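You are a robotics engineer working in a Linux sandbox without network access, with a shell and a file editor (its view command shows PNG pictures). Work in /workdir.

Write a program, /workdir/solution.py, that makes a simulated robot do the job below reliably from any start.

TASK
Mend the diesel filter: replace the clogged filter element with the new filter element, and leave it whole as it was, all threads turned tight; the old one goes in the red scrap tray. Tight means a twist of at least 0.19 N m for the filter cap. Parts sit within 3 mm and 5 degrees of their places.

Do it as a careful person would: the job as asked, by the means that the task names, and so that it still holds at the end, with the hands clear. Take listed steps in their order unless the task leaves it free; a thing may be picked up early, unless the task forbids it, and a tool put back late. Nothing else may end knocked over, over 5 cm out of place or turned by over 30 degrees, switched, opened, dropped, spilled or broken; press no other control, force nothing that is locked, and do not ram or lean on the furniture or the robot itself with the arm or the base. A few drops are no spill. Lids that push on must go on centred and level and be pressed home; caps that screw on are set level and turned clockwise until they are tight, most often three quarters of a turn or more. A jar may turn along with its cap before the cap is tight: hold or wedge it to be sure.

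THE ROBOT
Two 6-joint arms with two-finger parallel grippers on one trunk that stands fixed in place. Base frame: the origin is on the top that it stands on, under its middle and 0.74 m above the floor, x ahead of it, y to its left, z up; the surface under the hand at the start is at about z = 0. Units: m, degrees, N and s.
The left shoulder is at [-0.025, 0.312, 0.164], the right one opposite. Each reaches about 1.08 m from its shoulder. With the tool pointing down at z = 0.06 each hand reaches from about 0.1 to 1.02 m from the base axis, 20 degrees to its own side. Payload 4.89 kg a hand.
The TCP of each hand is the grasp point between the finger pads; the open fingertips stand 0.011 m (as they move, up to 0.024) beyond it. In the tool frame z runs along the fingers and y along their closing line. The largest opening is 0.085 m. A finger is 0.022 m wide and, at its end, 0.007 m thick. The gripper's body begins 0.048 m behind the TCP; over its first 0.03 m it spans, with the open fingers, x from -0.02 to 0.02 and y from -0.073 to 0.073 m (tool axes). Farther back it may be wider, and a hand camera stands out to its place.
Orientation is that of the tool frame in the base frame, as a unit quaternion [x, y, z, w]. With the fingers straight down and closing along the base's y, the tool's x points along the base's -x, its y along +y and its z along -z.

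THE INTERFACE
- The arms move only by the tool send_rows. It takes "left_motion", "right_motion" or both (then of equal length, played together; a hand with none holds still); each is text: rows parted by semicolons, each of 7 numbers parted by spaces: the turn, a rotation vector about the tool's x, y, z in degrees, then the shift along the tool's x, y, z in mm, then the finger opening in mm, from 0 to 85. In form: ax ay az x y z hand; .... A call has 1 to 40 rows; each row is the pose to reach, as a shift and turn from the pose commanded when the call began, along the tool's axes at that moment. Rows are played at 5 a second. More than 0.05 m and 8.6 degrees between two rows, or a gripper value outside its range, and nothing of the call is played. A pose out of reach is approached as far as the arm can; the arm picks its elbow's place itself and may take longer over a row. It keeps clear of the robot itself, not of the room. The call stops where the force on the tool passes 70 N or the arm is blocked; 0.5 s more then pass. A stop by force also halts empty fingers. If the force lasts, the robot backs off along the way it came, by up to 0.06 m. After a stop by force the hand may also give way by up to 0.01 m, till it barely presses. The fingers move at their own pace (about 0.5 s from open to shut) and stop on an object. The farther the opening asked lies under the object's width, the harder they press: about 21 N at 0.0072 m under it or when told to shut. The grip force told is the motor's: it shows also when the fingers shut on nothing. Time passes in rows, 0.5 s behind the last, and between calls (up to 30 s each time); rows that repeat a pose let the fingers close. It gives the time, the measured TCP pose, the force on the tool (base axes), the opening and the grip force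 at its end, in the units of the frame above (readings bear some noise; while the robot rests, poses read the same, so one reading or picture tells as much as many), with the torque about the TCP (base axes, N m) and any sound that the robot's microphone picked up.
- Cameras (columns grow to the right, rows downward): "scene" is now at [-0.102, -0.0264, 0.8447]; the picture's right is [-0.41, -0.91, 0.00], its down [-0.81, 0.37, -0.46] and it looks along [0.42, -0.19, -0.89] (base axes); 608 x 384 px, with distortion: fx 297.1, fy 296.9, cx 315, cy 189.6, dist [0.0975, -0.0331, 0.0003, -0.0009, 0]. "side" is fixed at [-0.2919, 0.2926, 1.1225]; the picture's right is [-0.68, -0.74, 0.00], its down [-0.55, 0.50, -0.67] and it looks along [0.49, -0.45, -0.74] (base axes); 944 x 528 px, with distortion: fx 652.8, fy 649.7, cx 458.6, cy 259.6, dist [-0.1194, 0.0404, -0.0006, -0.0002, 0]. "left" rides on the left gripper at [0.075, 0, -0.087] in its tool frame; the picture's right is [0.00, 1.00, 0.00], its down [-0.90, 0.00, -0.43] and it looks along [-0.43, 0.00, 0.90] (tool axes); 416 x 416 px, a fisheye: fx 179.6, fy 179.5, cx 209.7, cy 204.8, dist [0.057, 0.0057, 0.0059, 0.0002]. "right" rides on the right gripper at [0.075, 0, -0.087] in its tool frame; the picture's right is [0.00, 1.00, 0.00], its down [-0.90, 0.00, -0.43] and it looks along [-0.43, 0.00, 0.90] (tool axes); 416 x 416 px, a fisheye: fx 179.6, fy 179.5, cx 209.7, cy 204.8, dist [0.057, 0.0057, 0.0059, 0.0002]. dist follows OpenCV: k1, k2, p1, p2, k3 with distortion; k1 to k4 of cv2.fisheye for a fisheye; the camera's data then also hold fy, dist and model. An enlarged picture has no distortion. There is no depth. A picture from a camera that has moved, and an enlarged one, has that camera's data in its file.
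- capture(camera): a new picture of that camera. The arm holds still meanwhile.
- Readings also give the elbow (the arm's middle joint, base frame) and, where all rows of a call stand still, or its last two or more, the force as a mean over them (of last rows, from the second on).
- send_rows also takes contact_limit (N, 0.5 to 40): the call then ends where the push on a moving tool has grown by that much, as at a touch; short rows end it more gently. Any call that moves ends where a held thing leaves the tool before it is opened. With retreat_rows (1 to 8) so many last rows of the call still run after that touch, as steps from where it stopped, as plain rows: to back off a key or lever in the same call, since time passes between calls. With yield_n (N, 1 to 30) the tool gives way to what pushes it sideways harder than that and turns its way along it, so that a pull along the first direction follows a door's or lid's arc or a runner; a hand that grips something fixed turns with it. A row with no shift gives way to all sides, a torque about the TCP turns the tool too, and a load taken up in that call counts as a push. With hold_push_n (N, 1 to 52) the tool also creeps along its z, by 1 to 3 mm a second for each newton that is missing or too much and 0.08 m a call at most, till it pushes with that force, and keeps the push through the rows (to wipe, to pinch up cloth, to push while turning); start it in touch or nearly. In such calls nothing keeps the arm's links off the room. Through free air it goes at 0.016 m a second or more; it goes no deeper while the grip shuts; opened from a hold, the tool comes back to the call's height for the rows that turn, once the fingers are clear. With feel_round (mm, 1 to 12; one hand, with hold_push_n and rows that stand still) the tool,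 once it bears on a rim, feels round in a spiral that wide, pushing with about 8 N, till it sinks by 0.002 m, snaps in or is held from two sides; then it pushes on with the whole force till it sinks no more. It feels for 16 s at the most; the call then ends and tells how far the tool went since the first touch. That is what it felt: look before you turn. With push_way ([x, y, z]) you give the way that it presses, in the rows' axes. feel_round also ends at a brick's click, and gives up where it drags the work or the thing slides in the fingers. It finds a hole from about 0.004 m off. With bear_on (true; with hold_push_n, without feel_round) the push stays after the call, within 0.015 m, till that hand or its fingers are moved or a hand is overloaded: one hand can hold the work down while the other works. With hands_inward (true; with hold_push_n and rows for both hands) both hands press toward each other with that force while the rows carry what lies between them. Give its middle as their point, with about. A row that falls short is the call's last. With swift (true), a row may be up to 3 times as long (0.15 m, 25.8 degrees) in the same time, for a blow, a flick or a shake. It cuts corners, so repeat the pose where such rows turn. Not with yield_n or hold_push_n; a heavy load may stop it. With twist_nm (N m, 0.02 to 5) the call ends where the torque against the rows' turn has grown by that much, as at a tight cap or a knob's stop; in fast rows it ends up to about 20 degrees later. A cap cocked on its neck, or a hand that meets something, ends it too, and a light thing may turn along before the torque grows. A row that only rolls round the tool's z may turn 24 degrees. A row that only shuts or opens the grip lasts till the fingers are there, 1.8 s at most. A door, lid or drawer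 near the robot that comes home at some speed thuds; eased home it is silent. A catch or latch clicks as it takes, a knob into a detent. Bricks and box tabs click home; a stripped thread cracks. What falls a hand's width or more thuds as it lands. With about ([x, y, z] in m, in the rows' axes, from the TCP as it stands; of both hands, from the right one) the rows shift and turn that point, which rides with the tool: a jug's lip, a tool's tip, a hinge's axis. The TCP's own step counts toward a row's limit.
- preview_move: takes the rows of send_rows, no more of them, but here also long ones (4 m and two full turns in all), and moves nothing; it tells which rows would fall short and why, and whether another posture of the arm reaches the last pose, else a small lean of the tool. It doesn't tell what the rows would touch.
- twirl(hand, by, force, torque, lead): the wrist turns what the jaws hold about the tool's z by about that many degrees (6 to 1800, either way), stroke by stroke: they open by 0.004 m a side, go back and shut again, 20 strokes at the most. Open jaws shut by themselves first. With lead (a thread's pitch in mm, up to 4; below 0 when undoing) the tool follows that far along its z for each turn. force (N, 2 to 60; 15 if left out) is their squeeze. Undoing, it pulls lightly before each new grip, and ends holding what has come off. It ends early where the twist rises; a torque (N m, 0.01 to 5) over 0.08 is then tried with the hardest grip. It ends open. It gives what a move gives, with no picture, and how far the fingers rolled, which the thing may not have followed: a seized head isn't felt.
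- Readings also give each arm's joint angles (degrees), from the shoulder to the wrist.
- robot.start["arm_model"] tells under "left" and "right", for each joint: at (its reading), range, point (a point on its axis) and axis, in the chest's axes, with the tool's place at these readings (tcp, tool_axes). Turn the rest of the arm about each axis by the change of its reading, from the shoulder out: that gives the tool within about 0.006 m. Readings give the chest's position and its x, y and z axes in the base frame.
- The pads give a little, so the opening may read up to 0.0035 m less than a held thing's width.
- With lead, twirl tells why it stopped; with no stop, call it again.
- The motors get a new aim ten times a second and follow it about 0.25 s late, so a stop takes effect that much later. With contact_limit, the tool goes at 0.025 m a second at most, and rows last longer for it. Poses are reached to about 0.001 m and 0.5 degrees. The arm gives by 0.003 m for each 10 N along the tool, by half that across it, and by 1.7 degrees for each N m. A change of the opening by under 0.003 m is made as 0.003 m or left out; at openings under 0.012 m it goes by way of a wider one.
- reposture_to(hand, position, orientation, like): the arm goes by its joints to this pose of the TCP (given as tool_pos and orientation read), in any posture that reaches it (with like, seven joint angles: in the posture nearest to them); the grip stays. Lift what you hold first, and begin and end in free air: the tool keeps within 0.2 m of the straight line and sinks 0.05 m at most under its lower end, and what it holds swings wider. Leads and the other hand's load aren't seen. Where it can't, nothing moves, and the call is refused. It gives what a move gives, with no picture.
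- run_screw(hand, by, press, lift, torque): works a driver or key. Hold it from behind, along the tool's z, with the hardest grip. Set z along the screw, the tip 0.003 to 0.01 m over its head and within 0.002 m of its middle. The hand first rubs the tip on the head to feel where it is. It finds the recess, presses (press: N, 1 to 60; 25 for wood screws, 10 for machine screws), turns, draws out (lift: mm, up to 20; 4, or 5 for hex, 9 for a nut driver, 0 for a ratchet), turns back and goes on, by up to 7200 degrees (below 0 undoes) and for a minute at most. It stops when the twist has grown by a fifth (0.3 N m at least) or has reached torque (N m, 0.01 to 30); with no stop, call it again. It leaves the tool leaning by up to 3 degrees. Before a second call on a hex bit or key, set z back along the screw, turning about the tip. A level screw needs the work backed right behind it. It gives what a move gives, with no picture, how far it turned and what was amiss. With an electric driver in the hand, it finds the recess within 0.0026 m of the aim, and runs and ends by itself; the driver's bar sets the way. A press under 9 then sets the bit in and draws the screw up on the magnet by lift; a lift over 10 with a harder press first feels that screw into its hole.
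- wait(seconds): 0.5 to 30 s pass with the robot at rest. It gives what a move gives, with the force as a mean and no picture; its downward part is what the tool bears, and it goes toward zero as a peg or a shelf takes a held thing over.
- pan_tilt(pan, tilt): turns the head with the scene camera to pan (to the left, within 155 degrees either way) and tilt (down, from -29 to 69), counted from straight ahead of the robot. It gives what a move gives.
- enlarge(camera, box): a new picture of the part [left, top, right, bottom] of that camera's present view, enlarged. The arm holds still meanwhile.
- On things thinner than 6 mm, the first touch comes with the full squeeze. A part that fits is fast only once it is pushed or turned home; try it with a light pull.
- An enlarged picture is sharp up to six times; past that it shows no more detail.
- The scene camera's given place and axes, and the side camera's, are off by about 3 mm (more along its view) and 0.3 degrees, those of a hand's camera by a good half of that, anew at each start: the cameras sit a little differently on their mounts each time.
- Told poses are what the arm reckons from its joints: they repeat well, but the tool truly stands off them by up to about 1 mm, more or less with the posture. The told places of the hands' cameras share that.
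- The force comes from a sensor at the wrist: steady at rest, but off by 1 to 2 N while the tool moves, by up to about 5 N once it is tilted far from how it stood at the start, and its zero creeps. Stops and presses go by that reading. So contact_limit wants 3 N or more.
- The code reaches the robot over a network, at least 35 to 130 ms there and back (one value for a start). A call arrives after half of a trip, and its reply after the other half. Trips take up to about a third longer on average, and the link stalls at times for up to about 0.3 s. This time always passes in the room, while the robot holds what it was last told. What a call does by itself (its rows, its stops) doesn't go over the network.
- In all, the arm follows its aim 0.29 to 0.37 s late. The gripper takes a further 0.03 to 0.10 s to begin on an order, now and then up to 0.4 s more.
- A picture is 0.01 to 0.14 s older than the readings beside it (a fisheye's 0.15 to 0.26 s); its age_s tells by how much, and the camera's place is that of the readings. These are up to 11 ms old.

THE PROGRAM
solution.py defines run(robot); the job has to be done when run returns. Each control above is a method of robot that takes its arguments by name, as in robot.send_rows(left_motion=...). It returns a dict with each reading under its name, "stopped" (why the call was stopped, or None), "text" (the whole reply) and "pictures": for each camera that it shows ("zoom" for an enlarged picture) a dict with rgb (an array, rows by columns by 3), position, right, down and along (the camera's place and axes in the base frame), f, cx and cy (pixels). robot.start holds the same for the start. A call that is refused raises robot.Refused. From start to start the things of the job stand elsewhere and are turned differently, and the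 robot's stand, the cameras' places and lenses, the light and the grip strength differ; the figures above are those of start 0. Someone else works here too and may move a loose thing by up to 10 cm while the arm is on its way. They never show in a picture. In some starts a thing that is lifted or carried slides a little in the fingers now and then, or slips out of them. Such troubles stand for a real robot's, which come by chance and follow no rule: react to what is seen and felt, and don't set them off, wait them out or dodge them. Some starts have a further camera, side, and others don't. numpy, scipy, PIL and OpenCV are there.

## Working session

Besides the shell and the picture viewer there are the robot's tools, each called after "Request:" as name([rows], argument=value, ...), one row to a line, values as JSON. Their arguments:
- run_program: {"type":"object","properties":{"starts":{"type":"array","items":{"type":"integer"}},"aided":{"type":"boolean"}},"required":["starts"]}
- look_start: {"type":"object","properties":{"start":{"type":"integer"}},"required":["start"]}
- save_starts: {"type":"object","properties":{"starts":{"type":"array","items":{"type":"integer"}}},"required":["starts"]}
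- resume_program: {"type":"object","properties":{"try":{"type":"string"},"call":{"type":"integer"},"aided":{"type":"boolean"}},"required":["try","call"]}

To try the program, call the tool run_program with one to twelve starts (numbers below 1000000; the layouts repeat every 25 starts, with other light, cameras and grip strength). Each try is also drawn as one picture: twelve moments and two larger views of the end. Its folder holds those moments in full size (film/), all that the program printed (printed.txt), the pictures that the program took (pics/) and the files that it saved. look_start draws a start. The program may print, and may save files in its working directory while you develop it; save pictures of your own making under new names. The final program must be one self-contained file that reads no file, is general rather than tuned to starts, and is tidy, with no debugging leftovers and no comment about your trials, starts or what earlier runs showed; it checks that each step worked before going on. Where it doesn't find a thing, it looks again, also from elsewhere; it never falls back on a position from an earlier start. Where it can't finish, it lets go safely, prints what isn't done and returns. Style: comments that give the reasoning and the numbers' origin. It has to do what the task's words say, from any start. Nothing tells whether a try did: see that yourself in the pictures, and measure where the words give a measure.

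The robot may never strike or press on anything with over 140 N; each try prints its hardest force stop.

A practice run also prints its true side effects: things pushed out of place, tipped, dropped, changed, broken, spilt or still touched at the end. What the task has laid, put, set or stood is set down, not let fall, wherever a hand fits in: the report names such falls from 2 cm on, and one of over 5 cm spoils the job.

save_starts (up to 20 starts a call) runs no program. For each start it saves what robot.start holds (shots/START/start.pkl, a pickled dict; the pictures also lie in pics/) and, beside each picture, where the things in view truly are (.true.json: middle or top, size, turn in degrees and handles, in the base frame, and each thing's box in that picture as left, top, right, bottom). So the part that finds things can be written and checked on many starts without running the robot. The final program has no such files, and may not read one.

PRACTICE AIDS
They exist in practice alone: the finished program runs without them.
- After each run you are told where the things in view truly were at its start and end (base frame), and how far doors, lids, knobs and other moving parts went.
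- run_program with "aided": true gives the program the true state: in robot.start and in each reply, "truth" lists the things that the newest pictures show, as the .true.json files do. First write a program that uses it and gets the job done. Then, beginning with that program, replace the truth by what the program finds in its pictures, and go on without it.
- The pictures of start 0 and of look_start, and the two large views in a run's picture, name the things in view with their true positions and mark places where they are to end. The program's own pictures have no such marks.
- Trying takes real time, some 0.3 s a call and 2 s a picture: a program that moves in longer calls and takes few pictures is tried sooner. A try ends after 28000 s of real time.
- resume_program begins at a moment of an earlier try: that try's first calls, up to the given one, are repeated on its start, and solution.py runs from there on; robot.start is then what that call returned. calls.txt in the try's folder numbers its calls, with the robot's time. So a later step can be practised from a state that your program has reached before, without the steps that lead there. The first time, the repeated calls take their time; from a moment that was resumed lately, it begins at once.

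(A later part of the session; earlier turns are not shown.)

```bash
cd /workdir && cut -c1-200 runs/013_start0/log.txt | sed 's/the force on the tool changed.*/TOUCH/; s/(left hand)://' | awk 'NR<40 || !/regrip_cap/' | head -190
```

```text
1 clear_right_arm/go t 4.0 [0.1286, -0.8599, 0.3798] yaw -55 lean 0.0 j7 -43.9 F [0.1, 0.0, -0.3] M -0.02 w 0.0851  
2 clear_right_arm/go t 7.9 [-0.308, -0.7276, 0.38] yaw -114 lean 0.1 j7 -42.5 F [0.4, -0.2, -0.5] M 0.0 w 0.0851  
3 clear_right_arm/rise/go t 9.1 [0.3881, -0.0098, 0.38] yaw 0 lean 0.0 j7 38.3 F [0.0, -0.1, -0.9] M -0.01 w 0.0851  
4 find_everything/survey/travel/go t 10.4 [0.3594, 0.0497, 0.3801] yaw 0 lean -0.0 j7 34.6 F [-0.1, 0.2, -0.1] M 0.02 w 0.0851  
6 find_everything/survey/travel/go t 13.4 [0.2504, -0.2199, 0.3597] yaw 0 lean 0.0 j7 61.9 F [0.2, 0.3, -0.2] M 0.0 w 0.0851  
      SEARCH find_everything/survey/find | scrap tray 0.83 [ 0.3105 -0.3501  0.0125] tilt 0.0 err [-0.5  3.9 -0.5] true tilt 0 2.1s
      SEARCH find_everything/survey/find | leaflet 0.64 [ 0.5111 -0.268   0.1302] tilt 28.0  1.4s
      SEARCH find_everything/survey/find | filter housing 0.90 [ 0.2099 -0.1803  0.072 ] tilt 0.0  2.2s
      SEARCH find_everything/survey/find | new element 0.63 [ 0.2689 -0.0276  0.0425] tilt 0.0 err [ 0.9 -1.6 -0.5] true tilt 0 1.1s
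      SEARCH find_everything/survey/find | new element 0.22 [ 0.0832 -0.3766  0.025 ] tilt 90.0 err [-184.8 -350.6  -18. ] true tilt 0 3.4s
8 find_everything/travel/go t 25.5 [0.2102, -0.1798, 0.1998] yaw -3 lean -0.3 j7 60.2 F [0.1, 0.3, -0.3] M 0.02 w 0.0851  
      EDGE find_everything/measure | filter cap 0.79 [ 0.2111 -0.1806  0.1075] tilt 0.0 err [ 1.1 -0.6 -3.5] true tilt 0 0.6s
10 find_everything/travel/go t 29.5 [0.2102, -0.1798, 0.2002] yaw -97 lean -0.2 j7 -34.0 F [0.1, -0.2, 0.1] M -0.01 w 0.0851  
11 find_everything/travel/go t 32.8 [0.2098, -0.1807, 0.1998] yaw 176 lean -0.1 j7 -120.1 F [0.5, 0.0, 0.1] M 0.0 w 0.0851  
      EDGE find_everything/measure | filter cap 0.82 [ 0.208  -0.1788  0.107 ] tilt 0.0 err [-2.   1.2 -4. ] true tilt 0 0.6s
13 take_off_cap/locate/hover/travel/go t 34.6 [0.2094, -0.1792, 0.2018] yaw 176 lean -0.1 j7 -120.0 F [0.2, -0.3, -0.3] M 0.02 w 0.0851  
      EDGE take_off_cap/locate/measure | filter cap 0.83 [ 0.2095 -0.1795  0.1101] tilt 0.0 err [-0.5  0.5 -0.9] true tilt 0 0.6s
15 take_off_cap/unscrew/regrip_cap/travel/go t 36.6 [0.2093, -0.18, 0.1653] yaw 176 lean 0.2 j7 -119.9 F [-0.1, 0.3, -0.2] M 0.0 w 0.0851  
16 take_off_cap/unscrew/regrip_cap/screw t 37.7 [0.2092, -0.18, 0.1653] yaw 147 lean 0.3 j7 -149.8 F [0.0, -0.2, -0.7] M 0.01 w 0.0851  
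17 take_off_cap/unscrew/regrip_cap/feel/go t 41.2 [0.2103, -0.1793, 0.1145] yaw 147 lean -0.2 j7 -149.8 F [0.0, 0.2, -0.4] M 0.01 w 0.0851  
18 take_off_cap/unscrew/regrip_cap/grip/grip t 43.2 [0.21, -0.18, 0.1152] yaw 147 lean -0.2 j7 -149.8 F [-1.5, -2.8, 1.2] M 0.01 w 0.0612  
19 take_off_cap/unscrew/screw t 46.9 [0.21, -0.1799, 0.1172] yaw 87 lean -0.0 j7 150.0 F [-1.8, -2.2, 1.7] M -0.05 w 0.0612  
20 take_off_cap/unscrew/go t 48.4 [0.21, -0.1799, 0.1173] yaw 87 lean -0.0 j7 150.3 F [-1.2, 0.0, -1.1] M 0.01 w 0.0612 stopped in row 5  TOUCH
21 take_off_cap/unscrew/regrip_cap/release/grip t 50.0 [0.2103, -0.1793, 0.1172] yaw 87 lean -0.2 j7 150.1 F [-0.1, 0.3, -0.1] M 0.0 w 0.0851  
22 take_off_cap/unscrew/regrip_cap/screw t 53.9 [0.2101, -0.1795, 0.1169] yaw 146 lean -0.1 j7 -150.1 F [0.4, -0.1, -0.3] M 0.0 w 0.0851  
23 take_off_cap/unscrew/regrip_cap/feel/go t 55.0 [0.21, -0.1799, 0.117] yaw 146 lean 0.1 j7 -150.2 F [0.2, -0.2, -0.3] M -0.01 w 0.0851  
24 take_off_cap/unscrew/regrip_cap/grip/grip t 56.5 [0.2101, -0.1799, 0.1174] yaw 146 lean 0.1 j7 -150.2 F [0.6, 0.0, 0.6] M -0.01 w 0.0616  
25 take_off_cap/unscrew/screw t 60.3 [0.2099, -0.1802, 0.1194] yaw 87 lean 0.0 j7 149.9 F [0.1, 0.0, -0.2] M -0.03 w 0.0616  
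26 take_off_cap/unscrew/go t 61.9 [0.2099, -0.1802, 0.1194] yaw 87 lean 0.0 j7 149.9 F [0.3, 0.3, -1.4] M 0.0 w 0.0616 stopped in row 5  TOUCH
27 take_off_cap/unscrew/regrip_cap/release/grip t 63.4 [0.2099, -0.1802, 0.1194] yaw 87 lean 0.0 j7 149.9 F [0.6, 0.0, -0.7] M 0.0 w 0.0847  
28 take_off_cap/unscrew/regrip_cap/screw t 67.5 [0.2097, -0.1803, 0.1192] yaw 146 lean -0.1 j7 -150.2 F [0.0, 0.3, -0.2] M 0.0 w 0.0847  
29 take_off_cap/unscrew/regrip_cap/feel/go t 68.6 [0.2092, -0.1789, 0.1193] yaw 146 lean -0.1 j7 -150.2 F [-0.2, 0.1, -0.3] M -0.01 w 0.0847  
30 take_off_cap/unscrew/regrip_cap/grip/grip t 70.1 [0.209, -0.1793, 0.1198] yaw 147 lean 0.0 j7 -149.8 F [-1.5, -3.2, 1.8] M 0.04 w 0.0619  
31 take_off_cap/unscrew/screw t 73.9 [0.2101, -0.1788, 0.1217] yaw 87 lean 0.2 j7 149.9 F [2.6, -1.3, 2.6] M -0.02 w 0.0619  
32 take_off_cap/unscrew/go t 75.6 [0.2101, -0.1788, 0.1217] yaw 87 lean 0.2 j7 150.1 F [0.1, 0.2, -0.8] M 0.01 w 0.0619 stopped in row 6  TOUCH
33 take_off_cap/unscrew/regrip_cap/release/grip t 77.1 [0.2101, -0.1788, 0.1217] yaw 87 lean 0.2 j7 150.1 F [0.4, -0.4, 0.1] M 0.01 w 0.0851  
34 take_off_cap/unscrew/regrip_cap/screw t 81.0 [0.2099, -0.1789, 0.1214] yaw 147 lean -0.1 j7 -150.1 F [0.2, 0.1, -0.4] M -0.02 w 0.0851  
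35 take_off_cap/unscrew/regrip_cap/feel/go t 82.2 [0.2093, -0.1799, 0.1207] yaw 147 lean -0.0 j7 -149.9 F [-0.2, 0.0, 0.0] M 0.01 w 0.0851  
36 take_off_cap/unscrew/regrip_cap/grip/grip t 83.7 [0.2096, -0.1796, 0.121] yaw 146 lean 0.3 j7 -150.2 F [0.6, 0.3, 0.2] M -0.03 w 0.0612  
37 take_off_cap/unscrew/screw t 87.4 [0.2096, -0.1795, 0.1231] yaw 86 lean -0.1 j7 149.7 F [0.6, 0.1, -1.1] M -0.02 w 0.0612  
38 take_off_cap/unscrew/go t 89.6 [0.2095, -0.1795, 0.1286] yaw 86 lean -0.1 j7 149.7 F [0.2, 0.0, -1.3] M -0.02 w 0.0612  
39 take_off_cap/lift/rise/go t 91.3 [0.2096, -0.1794, 0.1758] yaw 86 lean 0.2 j7 149.4 F [-0.1, -0.2, -1.2] M 0.01 w 0.0612  
40 take_off_cap/set_aside/put/travel/go t 94.2 [0.3892, 0.0918, 0.1541] yaw 82 lean 0.2 j7 110.2 F [-0.1, -0.4, -0.8] M 0.0 w 0.0612  
      EDGE take_off_cap/set_aside/put/check_hold/measure | filter cap 0.82 [0.39   0.0914 0.1501] tilt 0.4 err [1.  0.4 0.1] true tilt 0 1.4s
42 take_off_cap/set_aside/put/travel/go t 96.8 [0.3887, 0.0903, 0.138] yaw 82 lean -0.2 j7 110.1 F [0.1, 0.0, -0.5] M 0.01 w 0.0612  
43 take_off_cap/set_aside/put/feel/go t 100.3 [0.3891, 0.0903, 0.0833] yaw 82 lean -0.2 j7 110.1 F [0.0, 0.4, -1.0] M 0.01 w 0.0612  
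44 take_off_cap/set_aside/put/feel/go t 103.7 [0.3897, 0.0902, 0.0374] yaw 82 lean -0.2 j7 110.1 F [0.5, -0.2, 1.1] M 0.01 w 0.0612 stopped in row 14  TOUCH
45 take_off_cap/set_aside/put/release/grip t 105.2 [0.3897, 0.0902, 0.0374] yaw 82 lean -0.2 j7 110.1 F [0.1, 0.1, 0.2] M 0.0 w 0.0851  
46 take_off_cap/set_aside/put/rise/go t 107.3 [0.3894, 0.0903, 0.1169] yaw 82 lean -0.2 j7 110.1 F [0.4, 0.0, -0.7] M 0.0 w 0.0851  
47 take_off_cap/locate/hover/travel/go t 108.5 [0.3904, 0.0897, 0.1169] yaw 82 lean -0.2 j7 110.1 F [0.4, 0.5, -0.5] M -0.02 w 0.0851  
      SEARCH take_off_cap/locate/find | filter cap 0.96 [0.3906 0.0882 0.0335] tilt 0.0 err [ 0.6 -1.8 -0.5] true tilt 0 0.3s
      SEARCH take_off_cap/locate/find | filter cap 0.85 [0.3874 0.0772 0.0322] tilt 100.0 err [ -2.6 -12.8  -1.8] true tilt 0 0.8s
      EDGE take_off_cap/locate/measure | filter cap 0.81 [0.39   0.0902 0.0335] tilt 0.0 err [-0.   0.2 -0.5] true tilt 0 0.3s
50 scrap_old_element/locate/hover/travel/go t 112.9 [0.2094, -0.1791, 0.1666] yaw 86 lean 0.1 j7 149.6 F [0.8, 0.2, 0.0] M 0.0 w 0.0851  
      EDGE scrap_old_element/locate/measure | clogged element 0.84 [ 0.211  -0.1786  0.0705] tilt 0.0 err [ 1.   1.4 -2.5] true tilt 0 0.3s
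      SEARCH scrap_old_element/find | scrap tray 0.87 [ 0.3135 -0.3516  0.0125] tilt 0.0 err [ 2.5  2.4 -0.5] true tilt 0 1.0s
53 scrap_old_element/reach_for/travel/go t 115.4 [0.211, -0.1786, 0.1329] yaw 87 lean 0.2 j7 150.0 F [0.3, 0.5, 0.1] M -0.02 w 0.0851  
54 scrap_old_element/reach_for/feel/go t 117.5 [0.211, -0.1784, 0.1095] yaw 87 lean 0.2 j7 150.0 F [-0.2, -0.6, 0.5] M 0.02 w 0.0851  
55 scrap_old_element/reach_for/grip/grip t 119.3 [0.211, -0.1785, 0.1098] yaw 87 lean -0.1 j7 150.1 F [0.2, 0.7, 0.5] M 0.01 w 0.05  
56 scrap_old_element/lift/rise/go t 121.6 [0.2112, -0.1783, 0.212] yaw 87 lean -0.3 j7 150.0 F [0.1, -0.2, -1.6] M 0.0 w 0.05  
      EDGE scrap_old_element/check_hold/measure | clogged element 0.86 [ 0.2116 -0.1778  0.1731] tilt 0.7 err [ 0.6  2.2 -1.9] true tilt 1 0.6s
58 scrap_old_element/put/travel/go t 124.7 [0.3136, -0.3521, 0.1372] yaw 88 lean 0.5 j7 150.0 F [0.1, 0.1, -1.2] M 0.0 w 0.05  
      EDGE scrap_old_element/put/check_hold/measure | clogged element 0.87 [ 0.3138 -0.3529  0.0989] tilt 0.9 err [ 0.8  1.1 -1.1] true tilt 1 0.7s
60 scrap_old_element/put/travel/go t 126.6 [0.3136, -0.3515, 0.1209] yaw 88 lean -0.8 j7 150.1 F [0.0, 0.1, -0.8] M 0.0 w 0.05  
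61 scrap_old_element/put/feel/go t 129.7 [0.3137, -0.3517, 0.0837] yaw 88 lean -0.1 j7 150.1 F [0.1, -0.3, 0.8] M 0.02 w 0.05 stopped in row 12  TOUCH
62 scrap_old_element/put/release/grip t 131.2 [0.3137, -0.3517, 0.0837] yaw 88 lean -0.1 j7 150.1 F [0.0, 0.1, 0.3] M 0.01 w 0.0851  
63 scrap_old_element/put/rise/go t 133.0 [0.3137, -0.3517, 0.139] yaw 88 lean -0.1 j7 150.1 F [0.1, -0.3, -0.6] M 0.0 w 0.0851  
64 scrap_old_element/locate/hover/travel/go t 134.1 [0.3139, -0.3517, 0.1349] yaw 88 lean -0.3 j7 150.0 F [0.2, 0.4, -0.3] M -0.01 w 0.0851  
      SEARCH scrap_old_element/locate/find | clogged element 0.82 [ 0.3151 -0.3504  0.0465] tilt 0.0 err [ 1.1  2.6 -0.5] true tilt 0 0.5s
      SEARCH scrap_old_element/locate/find | clogged element 0.69 [ 0.3182 -0.3342  0.029 ] tilt 90.0 err [  4.2  18.8 -18. ] true tilt 0 1.0s
      EDGE scrap_old_element/locate/measure | clogged element 0.88 [ 0.3142 -0.3528  0.0465] tilt 0.0 err [ 0.2  0.2 -0.5] true tilt 0 0.2s
      SEARCH scrap_old_element/find | scrap tray 0.87 [ 0.3135 -0.3545  0.0125] tilt 0.0 err [ 2.5 -0.5 -0.5] true tilt 0 1.0s
68 fit_new_element/locate/hover/travel/go t 139.9 [0.269, -0.0275, 0.1331] yaw 90 lean 0.4 j7 139.5 F [0.1, -0.2, -0.3] M -0.01 w 0.0851  
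      SEARCH fit_new_element/locate/find | new element 0.77 [ 0.2689 -0.026   0.0425] tilt 0.0 err [ 0.9 -0.  -0.5] true tilt 0 0.4s
      SEARCH fit_new_element/locate/find | new element 0.15 [ 0.2658 -0.0607  0.025 ] tilt 90.0 err [ -2.2 -34.7 -18. ] true tilt 0 0.9s
      EDGE fit_new_element/locate/measure | new element 0.87 [ 0.268  -0.0255  0.0425] tilt 0.0 err [ 0.   0.5 -0.5] true tilt 0 0.2s
71 fit_new_element/fit/reach_for/travel/go t 142.7 [0.2688, -0.0256, 0.1055] yaw 91 lean -0.2 j7 140.2 F [0.1, -0.5, 0.0] M 0.02 w 0.0851  
72 fit_new_element/fit/reach_for/feel/go t 145.1 [0.2677, -0.0258, 0.0807] yaw 91 lean -0.2 j7 140.2 F [0.1, 1.0, 0.1] M 0.01 w 0.0851  
73 fit_new_element/fit/reach_for/grip/grip t 146.8 [0.2676, -0.0258, 0.0809] yaw 91 lean 0.0 j7 140.3 F [-0.6, 0.1, 1.0] M -0.01 w 0.0496  
74 fit_new_element/fit/lift/rise/go t 149.5 [0.2672, -0.0256, 0.2121] yaw 91 lean -0.1 j7 140.2 F [0.3, 0.1, -1.9] M -0.02 w 0.0496  
      EDGE fit_new_element/fit/check_hold/measure | new element 0.89 [ 0.2681 -0.0244  0.1727] tilt 0.5 err [ 1.1  0.6 -1.3] true tilt 0 0.6s
76 fit_new_element/fit/put/travel/go t 152.1 [0.2092, -0.1816, 0.2126] yaw 87 lean 0.0 j7 150.1 F [0.7, 0.8, -0.8] M -0.01 w 0.0496  
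      EDGE fit_new_element/fit/put/check_hold/measure | new element 0.88 [ 0.2096 -0.1798  0.1727] tilt 0.5 err [ 0.6  2.2 -1.3] true tilt 1 0.6s
78 fit_new_element/fit/put/travel/go t 153.8 [0.2093, -0.1811, 0.1985] yaw 86 lean -0.3 j7 149.9 F [-0.2, 0.2, -1.2] M -0.01 w 0.0496  
79 fit_new_element/fit/put/feel/go t 157.0 [0.2092, -0.1811, 0.1514] yaw 87 lean 0.0 j7 150.1 F [0.7, 0.6, -1.0] M 0.01 w 0.0496  
80 fit_new_element/fit/put/feel/go t 160.0 [0.2098, -0.181, 0.1114] yaw 86 lean 0.0 j7 149.6 F [1.0, 1.0, -0.1] M 0.03 w 0.0496 stopped in row 12  TOUCH
81 fit_new_element/fit/put/release/grip t 161.7 [0.2098, -0.181, 0.1114] yaw 86 lean 0.0 j7 149.6 F [0.5, 0.3, -0.2] M 0.01 w 0.0851  
82 fit_new_element/fit/put/rise/go t 163.4 [0.2095, -0.1808, 0.1654] yaw 86 lean -0.4 j7 149.8 F [0.3, 0.2, -0.5] M -0.01 w 0.0851  
83 fit_new_element/locate/hover/travel/go t 164.6 [0.2099, -0.1799, 0.1651] yaw 87 lean 0.1 j7 150.0 F [-0.1, 0.3, -0.3] M 0.0 w 0.0851  
      EDGE fit_new_element/locate/measure | new element 0.88 [ 0.2102 -0.1787  0.0704] tilt 0.0 err [ 0.2  1.3 -2.6] true tilt 0 0.3s
85 screw_on_cap/locate/hover/travel/go t 167.8 [0.3898, 0.0901, 0.1158] yaw 82 lean -0.0 j7 110.1 F [-0.4, -0.1, -1.2] M 0.0 w 0.0851  
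      SEARCH screw_on_cap/locate/find | filter cap 0.96 [0.3906 0.0882 0.0335] tilt 0.0 err [ 0.6 -1.8 -0.5] true tilt 0 0.3s
      SEARCH screw_on_cap/locate/find | filter cap 0.85 [0.3874 0.0764 0.0322] tilt 100.0 err [ -2.6 -13.6  -1.8] true tilt 0 0.8s
      EDGE screw_on_cap/locate/measure | filter cap 0.82 [0.3901 0.0901 0.0335] tilt 0.0 err [ 0.1  0.1 -0.5] true tilt 0 0.3s
88 screw_on_cap/fit/reach_for/travel/go t 170.6 [0.3901, 0.0895, 0.0869] yaw 82 lean -0.0 j7 110.2 F [0.2, 0.3, -0.4] M 0.02 w 0.0851  
89 screw_on_cap/fit/reach_for/feel/go t 174.1 [0.3896, 0.0902, 0.0387] yaw 82 lean 0.3 j7 109.9 F [0.1, 0.0, 0.4] M 0.0 w 0.0851  
90 screw_on_cap/fit/reach_for/grip/grip t 175.8 [0.3896, 0.0902, 0.039] yaw 81 lean 0.3 j7 109.3 F [0.2, 0.3, 1.2] M 0.01 w 0.0612  
91 screw_on_cap/fit/lift/rise/go t 178.6 [0.3894, 0.0904, 0.1696] yaw 81 lean -0.0 j7 109.6 F [0.3, 0.1, -1.5] M 0.0 w 0.0612  
      EDGE screw_on_cap/fit/check_hold/measure | filter cap 0.82 [0.3902 0.0906 0.1641] tilt 0.8 err [1.2 0.6 0.1] true tilt 1 1.2s
93 screw_on_cap/fit/put/travel/go t 183.4 [0.2087, -0.1815, 0.1702] yaw 77 lean 0.4 j7 140.4 F [0.6, 0.5, -1.0] M 0.0 w 0.0612  
      EDGE screw_on_cap/fit/put/check_hold/measure | filter cap 0.82 [ 0.2095 -0.1807  0.1647] tilt 1.0 err [ 0.5  0.3 -0.3] true tilt 1 1.3s
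95 screw_on_cap/fit/put/travel/go t 185.9 [0.2089, -0.1799, 0.1552] yaw 77 lean 1.1 j7 139.7 F [0.0, -0.1, -0.9] M 0.02 w 0.0612  
96 screw_on_cap/fit/put/feel/go t 188.6 [0.2101, -0.1797, 0.1242] yaw 77 lean 1.2 j7 139.6 F [2.9, 0.7, -3.4] M 0.03 w 0.0612 stopped in row 11  TOUCH
97 screw_on_cap/fit/put/release/grip t 190.1 [0.2095, -0.1805, 0.1252] yaw 77 lean 1.2 j7 139.7 F [0.3, 0.3, -0.2] M 0.01 w 0.0851  
98 screw_on_cap/fit/put/rise/go t 192.2 [0.2093, -0.1801, 0.2021] yaw 77 lean 1.2 j7 139.7 F [-0.3, 0.6, -0.8] M -0.01 w 0.0851  
99 screw_on_cap/locate/hover/travel/go t 193.4 [0.2095, -0.1798, 0.202] yaw 77 lean -0.1 j7 140.0 F [0.2, 0.4, -0.9] M 0.02 w 0.0851  
      EDGE screw_on_cap/locate/measure | filter cap 0.82 [ 0.2104 -0.18    0.1192] tilt 0.0 err [0.4 0.  1.2] true tilt 0 0.5s
105 screw_on_cap/tighten/screw t 206.0 [0.2097, -0.18, 0.1221] yaw 147 lean -0.2 j7 -150.0 F [0.8, 0.5, 4.7] M 0.06 w 0.0619  
110 screw_on_cap/tighten/screw t 219.3 [0.209, -0.1794, 0.1194] yaw 146 lean -0.2 j7 -150.3 F [-3.1, 1.5, 0.2] M 0.06 w 0.0616  
115 screw_on_cap/tighten/screw t 232.2 [0.2098, -0.18, 0.1174] yaw 147 lean 0.1 j7 -149.9 F [-0.1, 0.7, -0.5] M 0.03 w 0.0612  
120 screw_on_cap/tighten/screw t 243.7 [0.21, -0.1801, 0.1171] yaw -80 lean -0.1 j7 -16.8 F [1.1, -0.1, 0.6] M -0.22 w 0.0619 stopped in row 13  the torque grew by the amount asked; the co
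121 screw_on_cap/tighten/screw t 244.8 [0.21, -0.1801, 0.1171] yaw -80 lean -0.1 j7 -16.4 F [0.4, 0.3, 0.0] M 0.24 w 0.0619  
122 screw_on_cap/tighten/screw t 245.9 [0.21, -0.1801, 0.1171] yaw -81 lean -0.1 j7 -17.6 F [-0.2, 0.6, -0.3] M 0.25 w 0.0619  
123 screw_on_cap/tighten/screw t 247.1 [0.21, -0.1801, 0.1171] yaw -82 lean -0.1 j7 -18.6 F [-0.1, 0.5, -0.2] M 0.26 w 0.0619  
124 screw_on_cap/tighten/screw t 248.2 [0.21, -0.1801, 0.1171] yaw -83 lean -0.1 j7 -19.5 F [-0.2, 0.4, -0.1] M 0.27 w 0.0619  
125 screw_on_cap/tighten/screw t 249.3 [0.21, -0.1801, 0.1171] yaw -84 lean -0.1 j7 -20.4 F [0.1, 0.4, -0.5] M 0.28 w 0.0619  
126 screw_on_cap/tighten/screw t 250.4 [0.21, -0.1801, 0.1171] yaw -85 lean -0.1 j7 -21.5 F [-0.2, 0.3, -0.8] M 0.31 w 0.0619  
127 screw_on_cap/tighten/screw t 251.6 [0.21, -0.1801, 0.1171] yaw -86 lean -0.1 j7 -22.3 F [-0.2, 0.5, -0.4] M 0.31 w 0.0619  
128 screw_on_cap/tighten/screw t 252.7 [0.21, -0.1801, 0.1171] yaw -87 lean -0.1 j7 -23.4 F [0.3, -0.2, -0.5] M 0.33 w 0.0619  
129 screw_on_cap/tighten/screw t 253.8 [0.21, -0.1801, 0.1171] yaw -88 lean -0.1 j7 -24.4 F [0.1, 0.6, -0.4] M 0.34 w 0.0619  
130 screw_on_cap/tighten/screw t 255.1 [0.21, -0.1801, 0.1171] yaw -89 lean -0.1 j7 -25.4 F [-0.1, 0.3, -0.7] M 0.35 w 0.0619  
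131 screw_on_cap/tighten/screw t 256.2 [0.21, -0.1801, 0.117] yaw -90 lean -0.1 j7 -26.4 F [-0.3, 0.3, -0.3] M 0.34 w 0.0619  
132 screw_on_cap/tighten/screw t 257.4 [0.21, -0.1801, 0.117] yaw -91 lean -0.1 j7 -27.4 F [-0.4, 0.4, -0.5] M 0.34 w 0.0619  
133 screw_on_cap/tighten/screw t 258.5 [0.21, -0.1801, 0.117] yaw -92 lean -0.1 j7 -28.3 F [0.1, 0.7, -0.3] M 0.36 w 0.0619  
134 screw_on_cap/tighten/screw t 259.7 [0.21, -0.1801, 0.117] yaw -93 lean -0.1 j7 -29.3 F [0.4, 0.6, -0.4] M 0.35 w 0.0619  
135 screw_on_cap/tighten/screw t 260.8 [0.21, -0.1801, 0.117] yaw -94 lean -0.1 j7 -30.3 F [0.0, 0.5, -0.3] M 0.36 w 0.0619  
136 screw_on_cap/tighten/screw t 261.9 [0.21, -0.1801, 0.117] yaw -95 lean -0.1 j7 -31.2 F [0.1, 0.3, -0.3] M 0.34 w 0.0619  
137 screw_on_cap/tighten/screw t 263.0 [0.21, -0.1801, 0.117] yaw -95 lean -0.1 j7 -31.5 F [-0.1, 0.2, -0.3] M 0.76 w 0.0619  
138 screw_on_cap/release/grip t 264.6 [0.21, -0.1801, 0.117] yaw -96 lean -0.1 j7 -33.0 F [0.1, 0.3, -0.5] M -0.01 w 0.0847  
139 screw_on_cap/rise/go t 266.7 [0.2097, -0.1799, 0.1942] yaw -96 lean -0.1 j7 -33.0 F [0.1, 0.9, -0.9] M -0.02 w 0.0847  
140 screw_on_cap/locate/hover/travel/go t 267.9 [0.2098, -0.1802, 0.2025] yaw -94 lean -0.2 j7 -30.1 F [-0.1, 0.0, -0.2] M -0.01 w 0.0847  
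      EDGE screw_on_cap/locate/measure | filter cap 0.82 [ 0.2097 -0.1798  0.1116] tilt 0.0 err [-0.3  0.2  0.6] true tilt 0 0.5s
PRINT The cap is home, tightened with 0.74 N m.
142 withdraw/travel/go t 272.0 [0.3592, 0.0498, 0.3798] yaw 0 lean 0.0 j7 34.8 F [-0.1, -0.3, -0.4] M -0.01 w 0.0847  
PRINT The filter is mended.
```

```bash
cd /workdir && ls && ls src dev runs | head -100 && wc -l src/*.py && cat src/a_geometry.py src/b_things.py
```

```text
dev
pics
runs
shots
solution.py
src
start0
view
dev:
build.py
data.py
e1.py
e2.py
e3.py
e4.py
e5.py
e6.py
harness.py
lib0.py
mont.py
rel.py
sheet.py
sol.py
t1.py
t2.py
tile.py
tri.py
v1.py
v2.py
v3.py
v4.py
world.py

runs:
002_start15
003_start1
004_start1
005_start1
006_start1
007_start1
008_start1
009_start0
009_start16
009_start5
009_start9
010_start10
010_start11
010_start12
010_start13
010_start14
010_start18
010_start2
010_start3
010_start4
010_start6
010_start7
010_start8
011_start17
011_start19
011_start26
011_start27
011_start28
011_start29
011_start30
011_start31
011_start32
011_start33
011_start34
011_start40
012_start0
013_start0

src:
a_geometry.py
b_things.py
c_vision.py
d_hand.py
e_bench.py
f_job.py
  137 src/a_geometry.py
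  119 src/b_things.py
  204 src/c_vision.py
  124 src/d_hand.py
  285 src/e_bench.py
  207 src/f_job.py
 1076 total
import itertools
from collections import namedtuple
from dataclasses import dataclass, replace
from functools import cached_property, partial

import cv2
import numpy as np
from scipy.spatial.transform import Rotation
from scipy.stats import qmc

# ---------------------------------------------------------------------------------------------
# Geometry. Lengths in m, angles in degrees, in the base frame unless said otherwise.
# ---------------------------------------------------------------------------------------------

X, Y, Z = np.eye(3)


def unit(v):
    return v / np.maximum(np.linalg.norm(v, axis=-1, keepdims=True), 1e-12)


def turn(axis, degrees):
    return Rotation.from_rotvec(np.multiply.outer(degrees, axis), degrees=True).as_matrix()


def bearing(v):
    return np.degrees(np.arctan2(v[1], v[0]))


def wrap(degrees):
    return (degrees + 180) % 360 - 180


def at(point, z):
    return np.array([point[0], point[1], z])


def apart(a, b):
    """Distance as seen from above."""
    return np.hypot(a[0] - b[0], a[1] - b[1])


class Pose(namedtuple("Pose", "p R")):
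    """A frame's origin and axes; with a leading dimension on both, a stack of frames."""

    def __matmul__(self, inner):
        return Pose(self.p + self.R @ inner.p, self.R @ inner.R)

    def inverse(self):
        return Pose(-self.p @ self.R, self.R.T)

    def outward(self, points):
        return points @ np.swapaxes(self.R, -1, -2) + self.p[..., None, :]

    def inward(self, points):
        return (points - self.p[..., None, :]) @ self.R

    def shifted(self, by):
        return Pose(self.p + by, self.R)

    def pick(self, index):
        return Pose(self.p[index], self.R[index])

    def tilt(self):
        return np.degrees(np.arccos(np.clip(self.R[2, 2], -1, 1)))


def upright(point, yaw=0.0):
    return Pose(np.array(point, float), turn(Z, yaw))


BENCH, BLACK, YELLOW, RED, PAPER, OTHER = range(6)


class Solid(namedtuple("Solid", "round low high colour")):
    """A box, or the cylinder along z that fits in it."""

    def shifted(self, by):
        return self._replace(low=self.low + by, high=self.high + by)

    def entry(self, origin, rays):
        """How far along each ray the solid begins; infinite where the ray misses it."""
        half = (self.high - self.low) / 2
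        origin = origin - self.low - half
        near, far = 0.0, np.inf
        for k in [2] if self.round else [0, 1, 2]:
            slope = np.where(rays[..., k] == 0, 1e-9, rays[..., k])
            middle, span = -origin[..., k] / slope, half[k] / np.abs(slope)
            near, far = np.maximum(near, middle - span), np.minimum(far, middle + span)
        if self.round:
            ox, oy, rx, ry = origin[..., 0], origin[..., 1], rays[..., 0], rays[..., 1]
            square = rx * rx + ry * ry + 1e-12
            middle = -(ox * rx + oy * ry) / square
            span = middle ** 2 - (ox * ox + oy * oy - half[0] ** 2) / square
            span = np.sqrt(np.maximum(span, 0))
            near, far = np.maximum(near, middle - span), np.minimum(far, middle + span)
        return np.where(near < far, near, np.inf)

    def distance(self, points):
        """Distance from the surface, negative inside."""
        half = (self.high - self.low) / 2
        off = np.abs(points - self.low - half)
        if self.round:
            off, half = np.stack([np.hypot(off[..., 0], off[..., 1]), off[..., 2]], -1), half[1:]
        out = off - half
        return np.linalg.norm(np.maximum(out, 0), axis=-1) + np.minimum(out.max(-1), 0)


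def drum(radius, z0, z1, colour):
    return Solid(True, np.array([-radius, -radius, z0]), np.array([radius, radius, z1]), colour)


def block(xs, ys, zs, colour):
    return Solid(False, *np.sort([xs, ys, zs]).T, colour)


def cast(solids, origin, rays):
    """Depth and colour of what each ray meets first."""
    depth = np.full(rays.shape[:-1], np.inf)
    colour = np.full(rays.shape[:-1], BENCH)
    for solid in solids:
        entry = solid.entry(origin, rays)
        colour[entry < depth] = solid.colour
        depth = np.minimum(depth, entry)
    return depth, colour



class Rim(namedtuple("Rim", "radius height corners", defaults=[0])):
    """A sharp edge round the z axis: a circle, or a regular polygon with so many corners."""

    def points(self, angles):
        radius = np.full(len(angles), self.radius)
        if self.corners:
            half = np.pi / self.corners
            radius *= np.cos(half) / np.cos(np.radians(angles) % (2 * half) - half)
        return turn(Z, angles) @ X * radius[:, None] + Z * self.height


# ---------------------------------------------------------------------------------------------
# The things, each in a frame at the middle of its foot. Their sizes are measured in enlarged
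# pictures; the two gripped diameters are also what the fingers read.
# ---------------------------------------------------------------------------------------------

RIM_Z = 0.085                           # the housing's mouth, where the loose cap rests
STANDPIPE_Z = 0.101                     # tip of the pipe that the element slides over
CAP_SEAT_Z = 0.077                      # foot of the cap when screwed home
ELEMENT_SEAT_Z = 0.030                  # foot of an element in the housing
PITCH = 0.0025                          # the cap's thread: 8 mm in a good three turns
TRAY_FLOOR_Z = 0.004
TRAY_INSIDE = np.array([0.07, 0.055])   # half sizes


@dataclass(eq=False)
class Thing:
    name: str
    solids: list
    rests: list = ()          # its poses on the bench, apart from where
    found_at: float = 1.0     # colour fit that shadows and look-alikes stay under
    pose: Pose = None         # where it was last seen

    def __post_init__(self):
        low, high = np.min([s.low for s in self.solids], 0), np.max([s.high for s in self.solids], 0)
        self.middle, self.size = (low + high) / 2, high - low
        self.radius = np.linalg.norm(np.sort(self.size)[1:]) / 2

    def centre(self, pose=None):
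        pose = pose or self.pose
        return pose.p + pose.R @ self.middle

    def cast(self, pose, origin, rays):
        return cast(self.solids, pose.inward(origin[None]), rays @ pose.R)

    def distance(self, points):
        local = self.pose.inward(points)
        return np.min([solid.distance(local) for solid in self.solids], 0)


@dataclass(eq=False)
class Part(Thing):
    """A round thing that the hand carries."""
    fallen: list = ()         # its poses when it lies on its side
    rims: list = ()
    grip_width: float = 0.0
    grip_height: float = 0.0  # of the TCP over its foot
    housing_z: tuple = ()     # lowest and highest place of its foot on the housing
    reversible: bool = False  # both ends are alike

    def spin(self, pose):
        """The turn about its axis that a fit has to cover, if one can be seen."""
        return [pose.R[:, 2] * np.pi / rim.corners for rim in self.rims if rim.corners]


def resting(yaws=(0,), tilt=0.0, foot=(0, 0, 0)):
    return [upright([0, 0, 0], yaw) @ Pose(np.array(foot, float), turn(Y, tilt)) for yaw in yaws]


def make_element(name, pleats, found_at):
    """The fingers don't fit into the housing beside it and reach 21 mm beyond the TCP, so it is
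    held 4 mm under its top: that leaves 5 mm over the housing's mouth when it is seated."""
    r, h, disc = 0.025, 0.085, 0.003
    solids = [drum(r, 0, disc, BLACK), drum(r, disc, h - disc, pleats), drum(r, h - disc, h, BLACK)]
    return Part(name, solids, resting(), found_at, fallen=resting(range(0, 180, 30), 90, (-h / 2, 0, r)),
                rims=[Rim(r, 0), Rim(r, h), Rim(0.0095, h)], grip_width=2 * r, grip_height=h - 0.004,
                housing_z=(ELEMENT_SEAT_Z, ELEMENT_SEAT_Z), reversible=True)


def make_cap():
    """It is held by its round dome, which suits any angle, with the fingertips over the flange."""
    flange, dome, nut = Rim(0.0366, 0.008), Rim(0.031, 0.045), Rim(0.0176, 0.067, corners=6)
    solids = [drum(flange.radius, flange.height, 0.012, BLACK), drum(dome.radius, 0, dome.height, BLACK),
              drum(nut.radius, dome.height, nut.height, BLACK)]
    return Part("filter cap", solids, resting(), 0.62, fallen=resting(range(0, 360, 45), 100, (-0.03, 0, 0.038)),
                rims=[flange, dome, nut], grip_width=2 * dome.radius, grip_height=0.038,
                housing_z=(CAP_SEAT_Z, RIM_Z))


def make_housing():
    plate = block((-0.055, 0.055), (-0.065, 0.065), (0, 0.008), BLACK)
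    pipes = block((-0.005, 0.005), (-0.073, 0.073), (0.023, 0.033), OTHER)
    bowl, standpipe = drum(0.038, 0.008, RIM_Z, OTHER), drum(0.007, RIM_Z, STANDPIPE_Z, OTHER)
    return Thing("filter housing", [plate, pipes, bowl, standpipe], resting(range(0, 180, 45)), 0.68)


def make_tray():
    (x, y), wall, height = TRAY_INSIDE, 0.004, 0.025
    solids = [block((-x, x), (-y, y), (0, TRAY_FLOOR_Z), RED)]
    for side in (-1, 1):
        solids.append(block((side * x, side * (x + wall)), (-y, y), (0, height), RED))
        solids.append(block((-x, x), (side * y, side * (y + wall)), (0, height), RED))
    return Thing("scrap tray", solids, resting(range(0, 180, 45)), 0.5)


def make_leaflet():
    """An A3 card that leans back by 28 degrees; only an obstacle."""
    card = block((0, 0.004), (-0.21, 0.21), (0, 0.297), PAPER)
    return Thing("leaflet", [card], resting(range(-45, 46, 15), 28), 0.38)


def make_trunk(arm_bases):
    """The robot's own parts near the work: the camera mast with its foot, and the arms' bases."""
    mast = [drum(0.048, 0, 0.08, OTHER), block((-0.1, 0.063), (-0.03, 0.03), (0.08, 0.11), OTHER),
            block((-0.15, 0.02), (-0.025, 0.025), (0.11, 0.8), OTHER)]
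    bases = [drum(0.08, 0, 0.24, OTHER).shifted(at(base, 0)) for base in arm_bases]
    return Thing("robot", mast + bases, pose=upright([0, 0, 0]))


def make_gripper(pose, width):
    """What the gripper hides from its own camera, in the tool frame."""
    solids = [block((-0.02, 0.02), (-0.075, 0.075), (-0.13, -0.052), OTHER)]
    tip = 0.024 - 0.012 * (width / 0.085) ** 3   # the fingers reach farther as they shut
    for side in (-1, 1):
        inner = side * (width / 2 - 0.001)
        solids.append(block((-0.012, 0.012), (inner, inner + side * 0.015), (tip - 0.045, tip), OTHER))
        solids.append(block((-0.02, 0.02), (inner, side * 0.075), (-0.05, tip - 0.038), OTHER))
    return Thing("gripper", solids, pose=pose)
```

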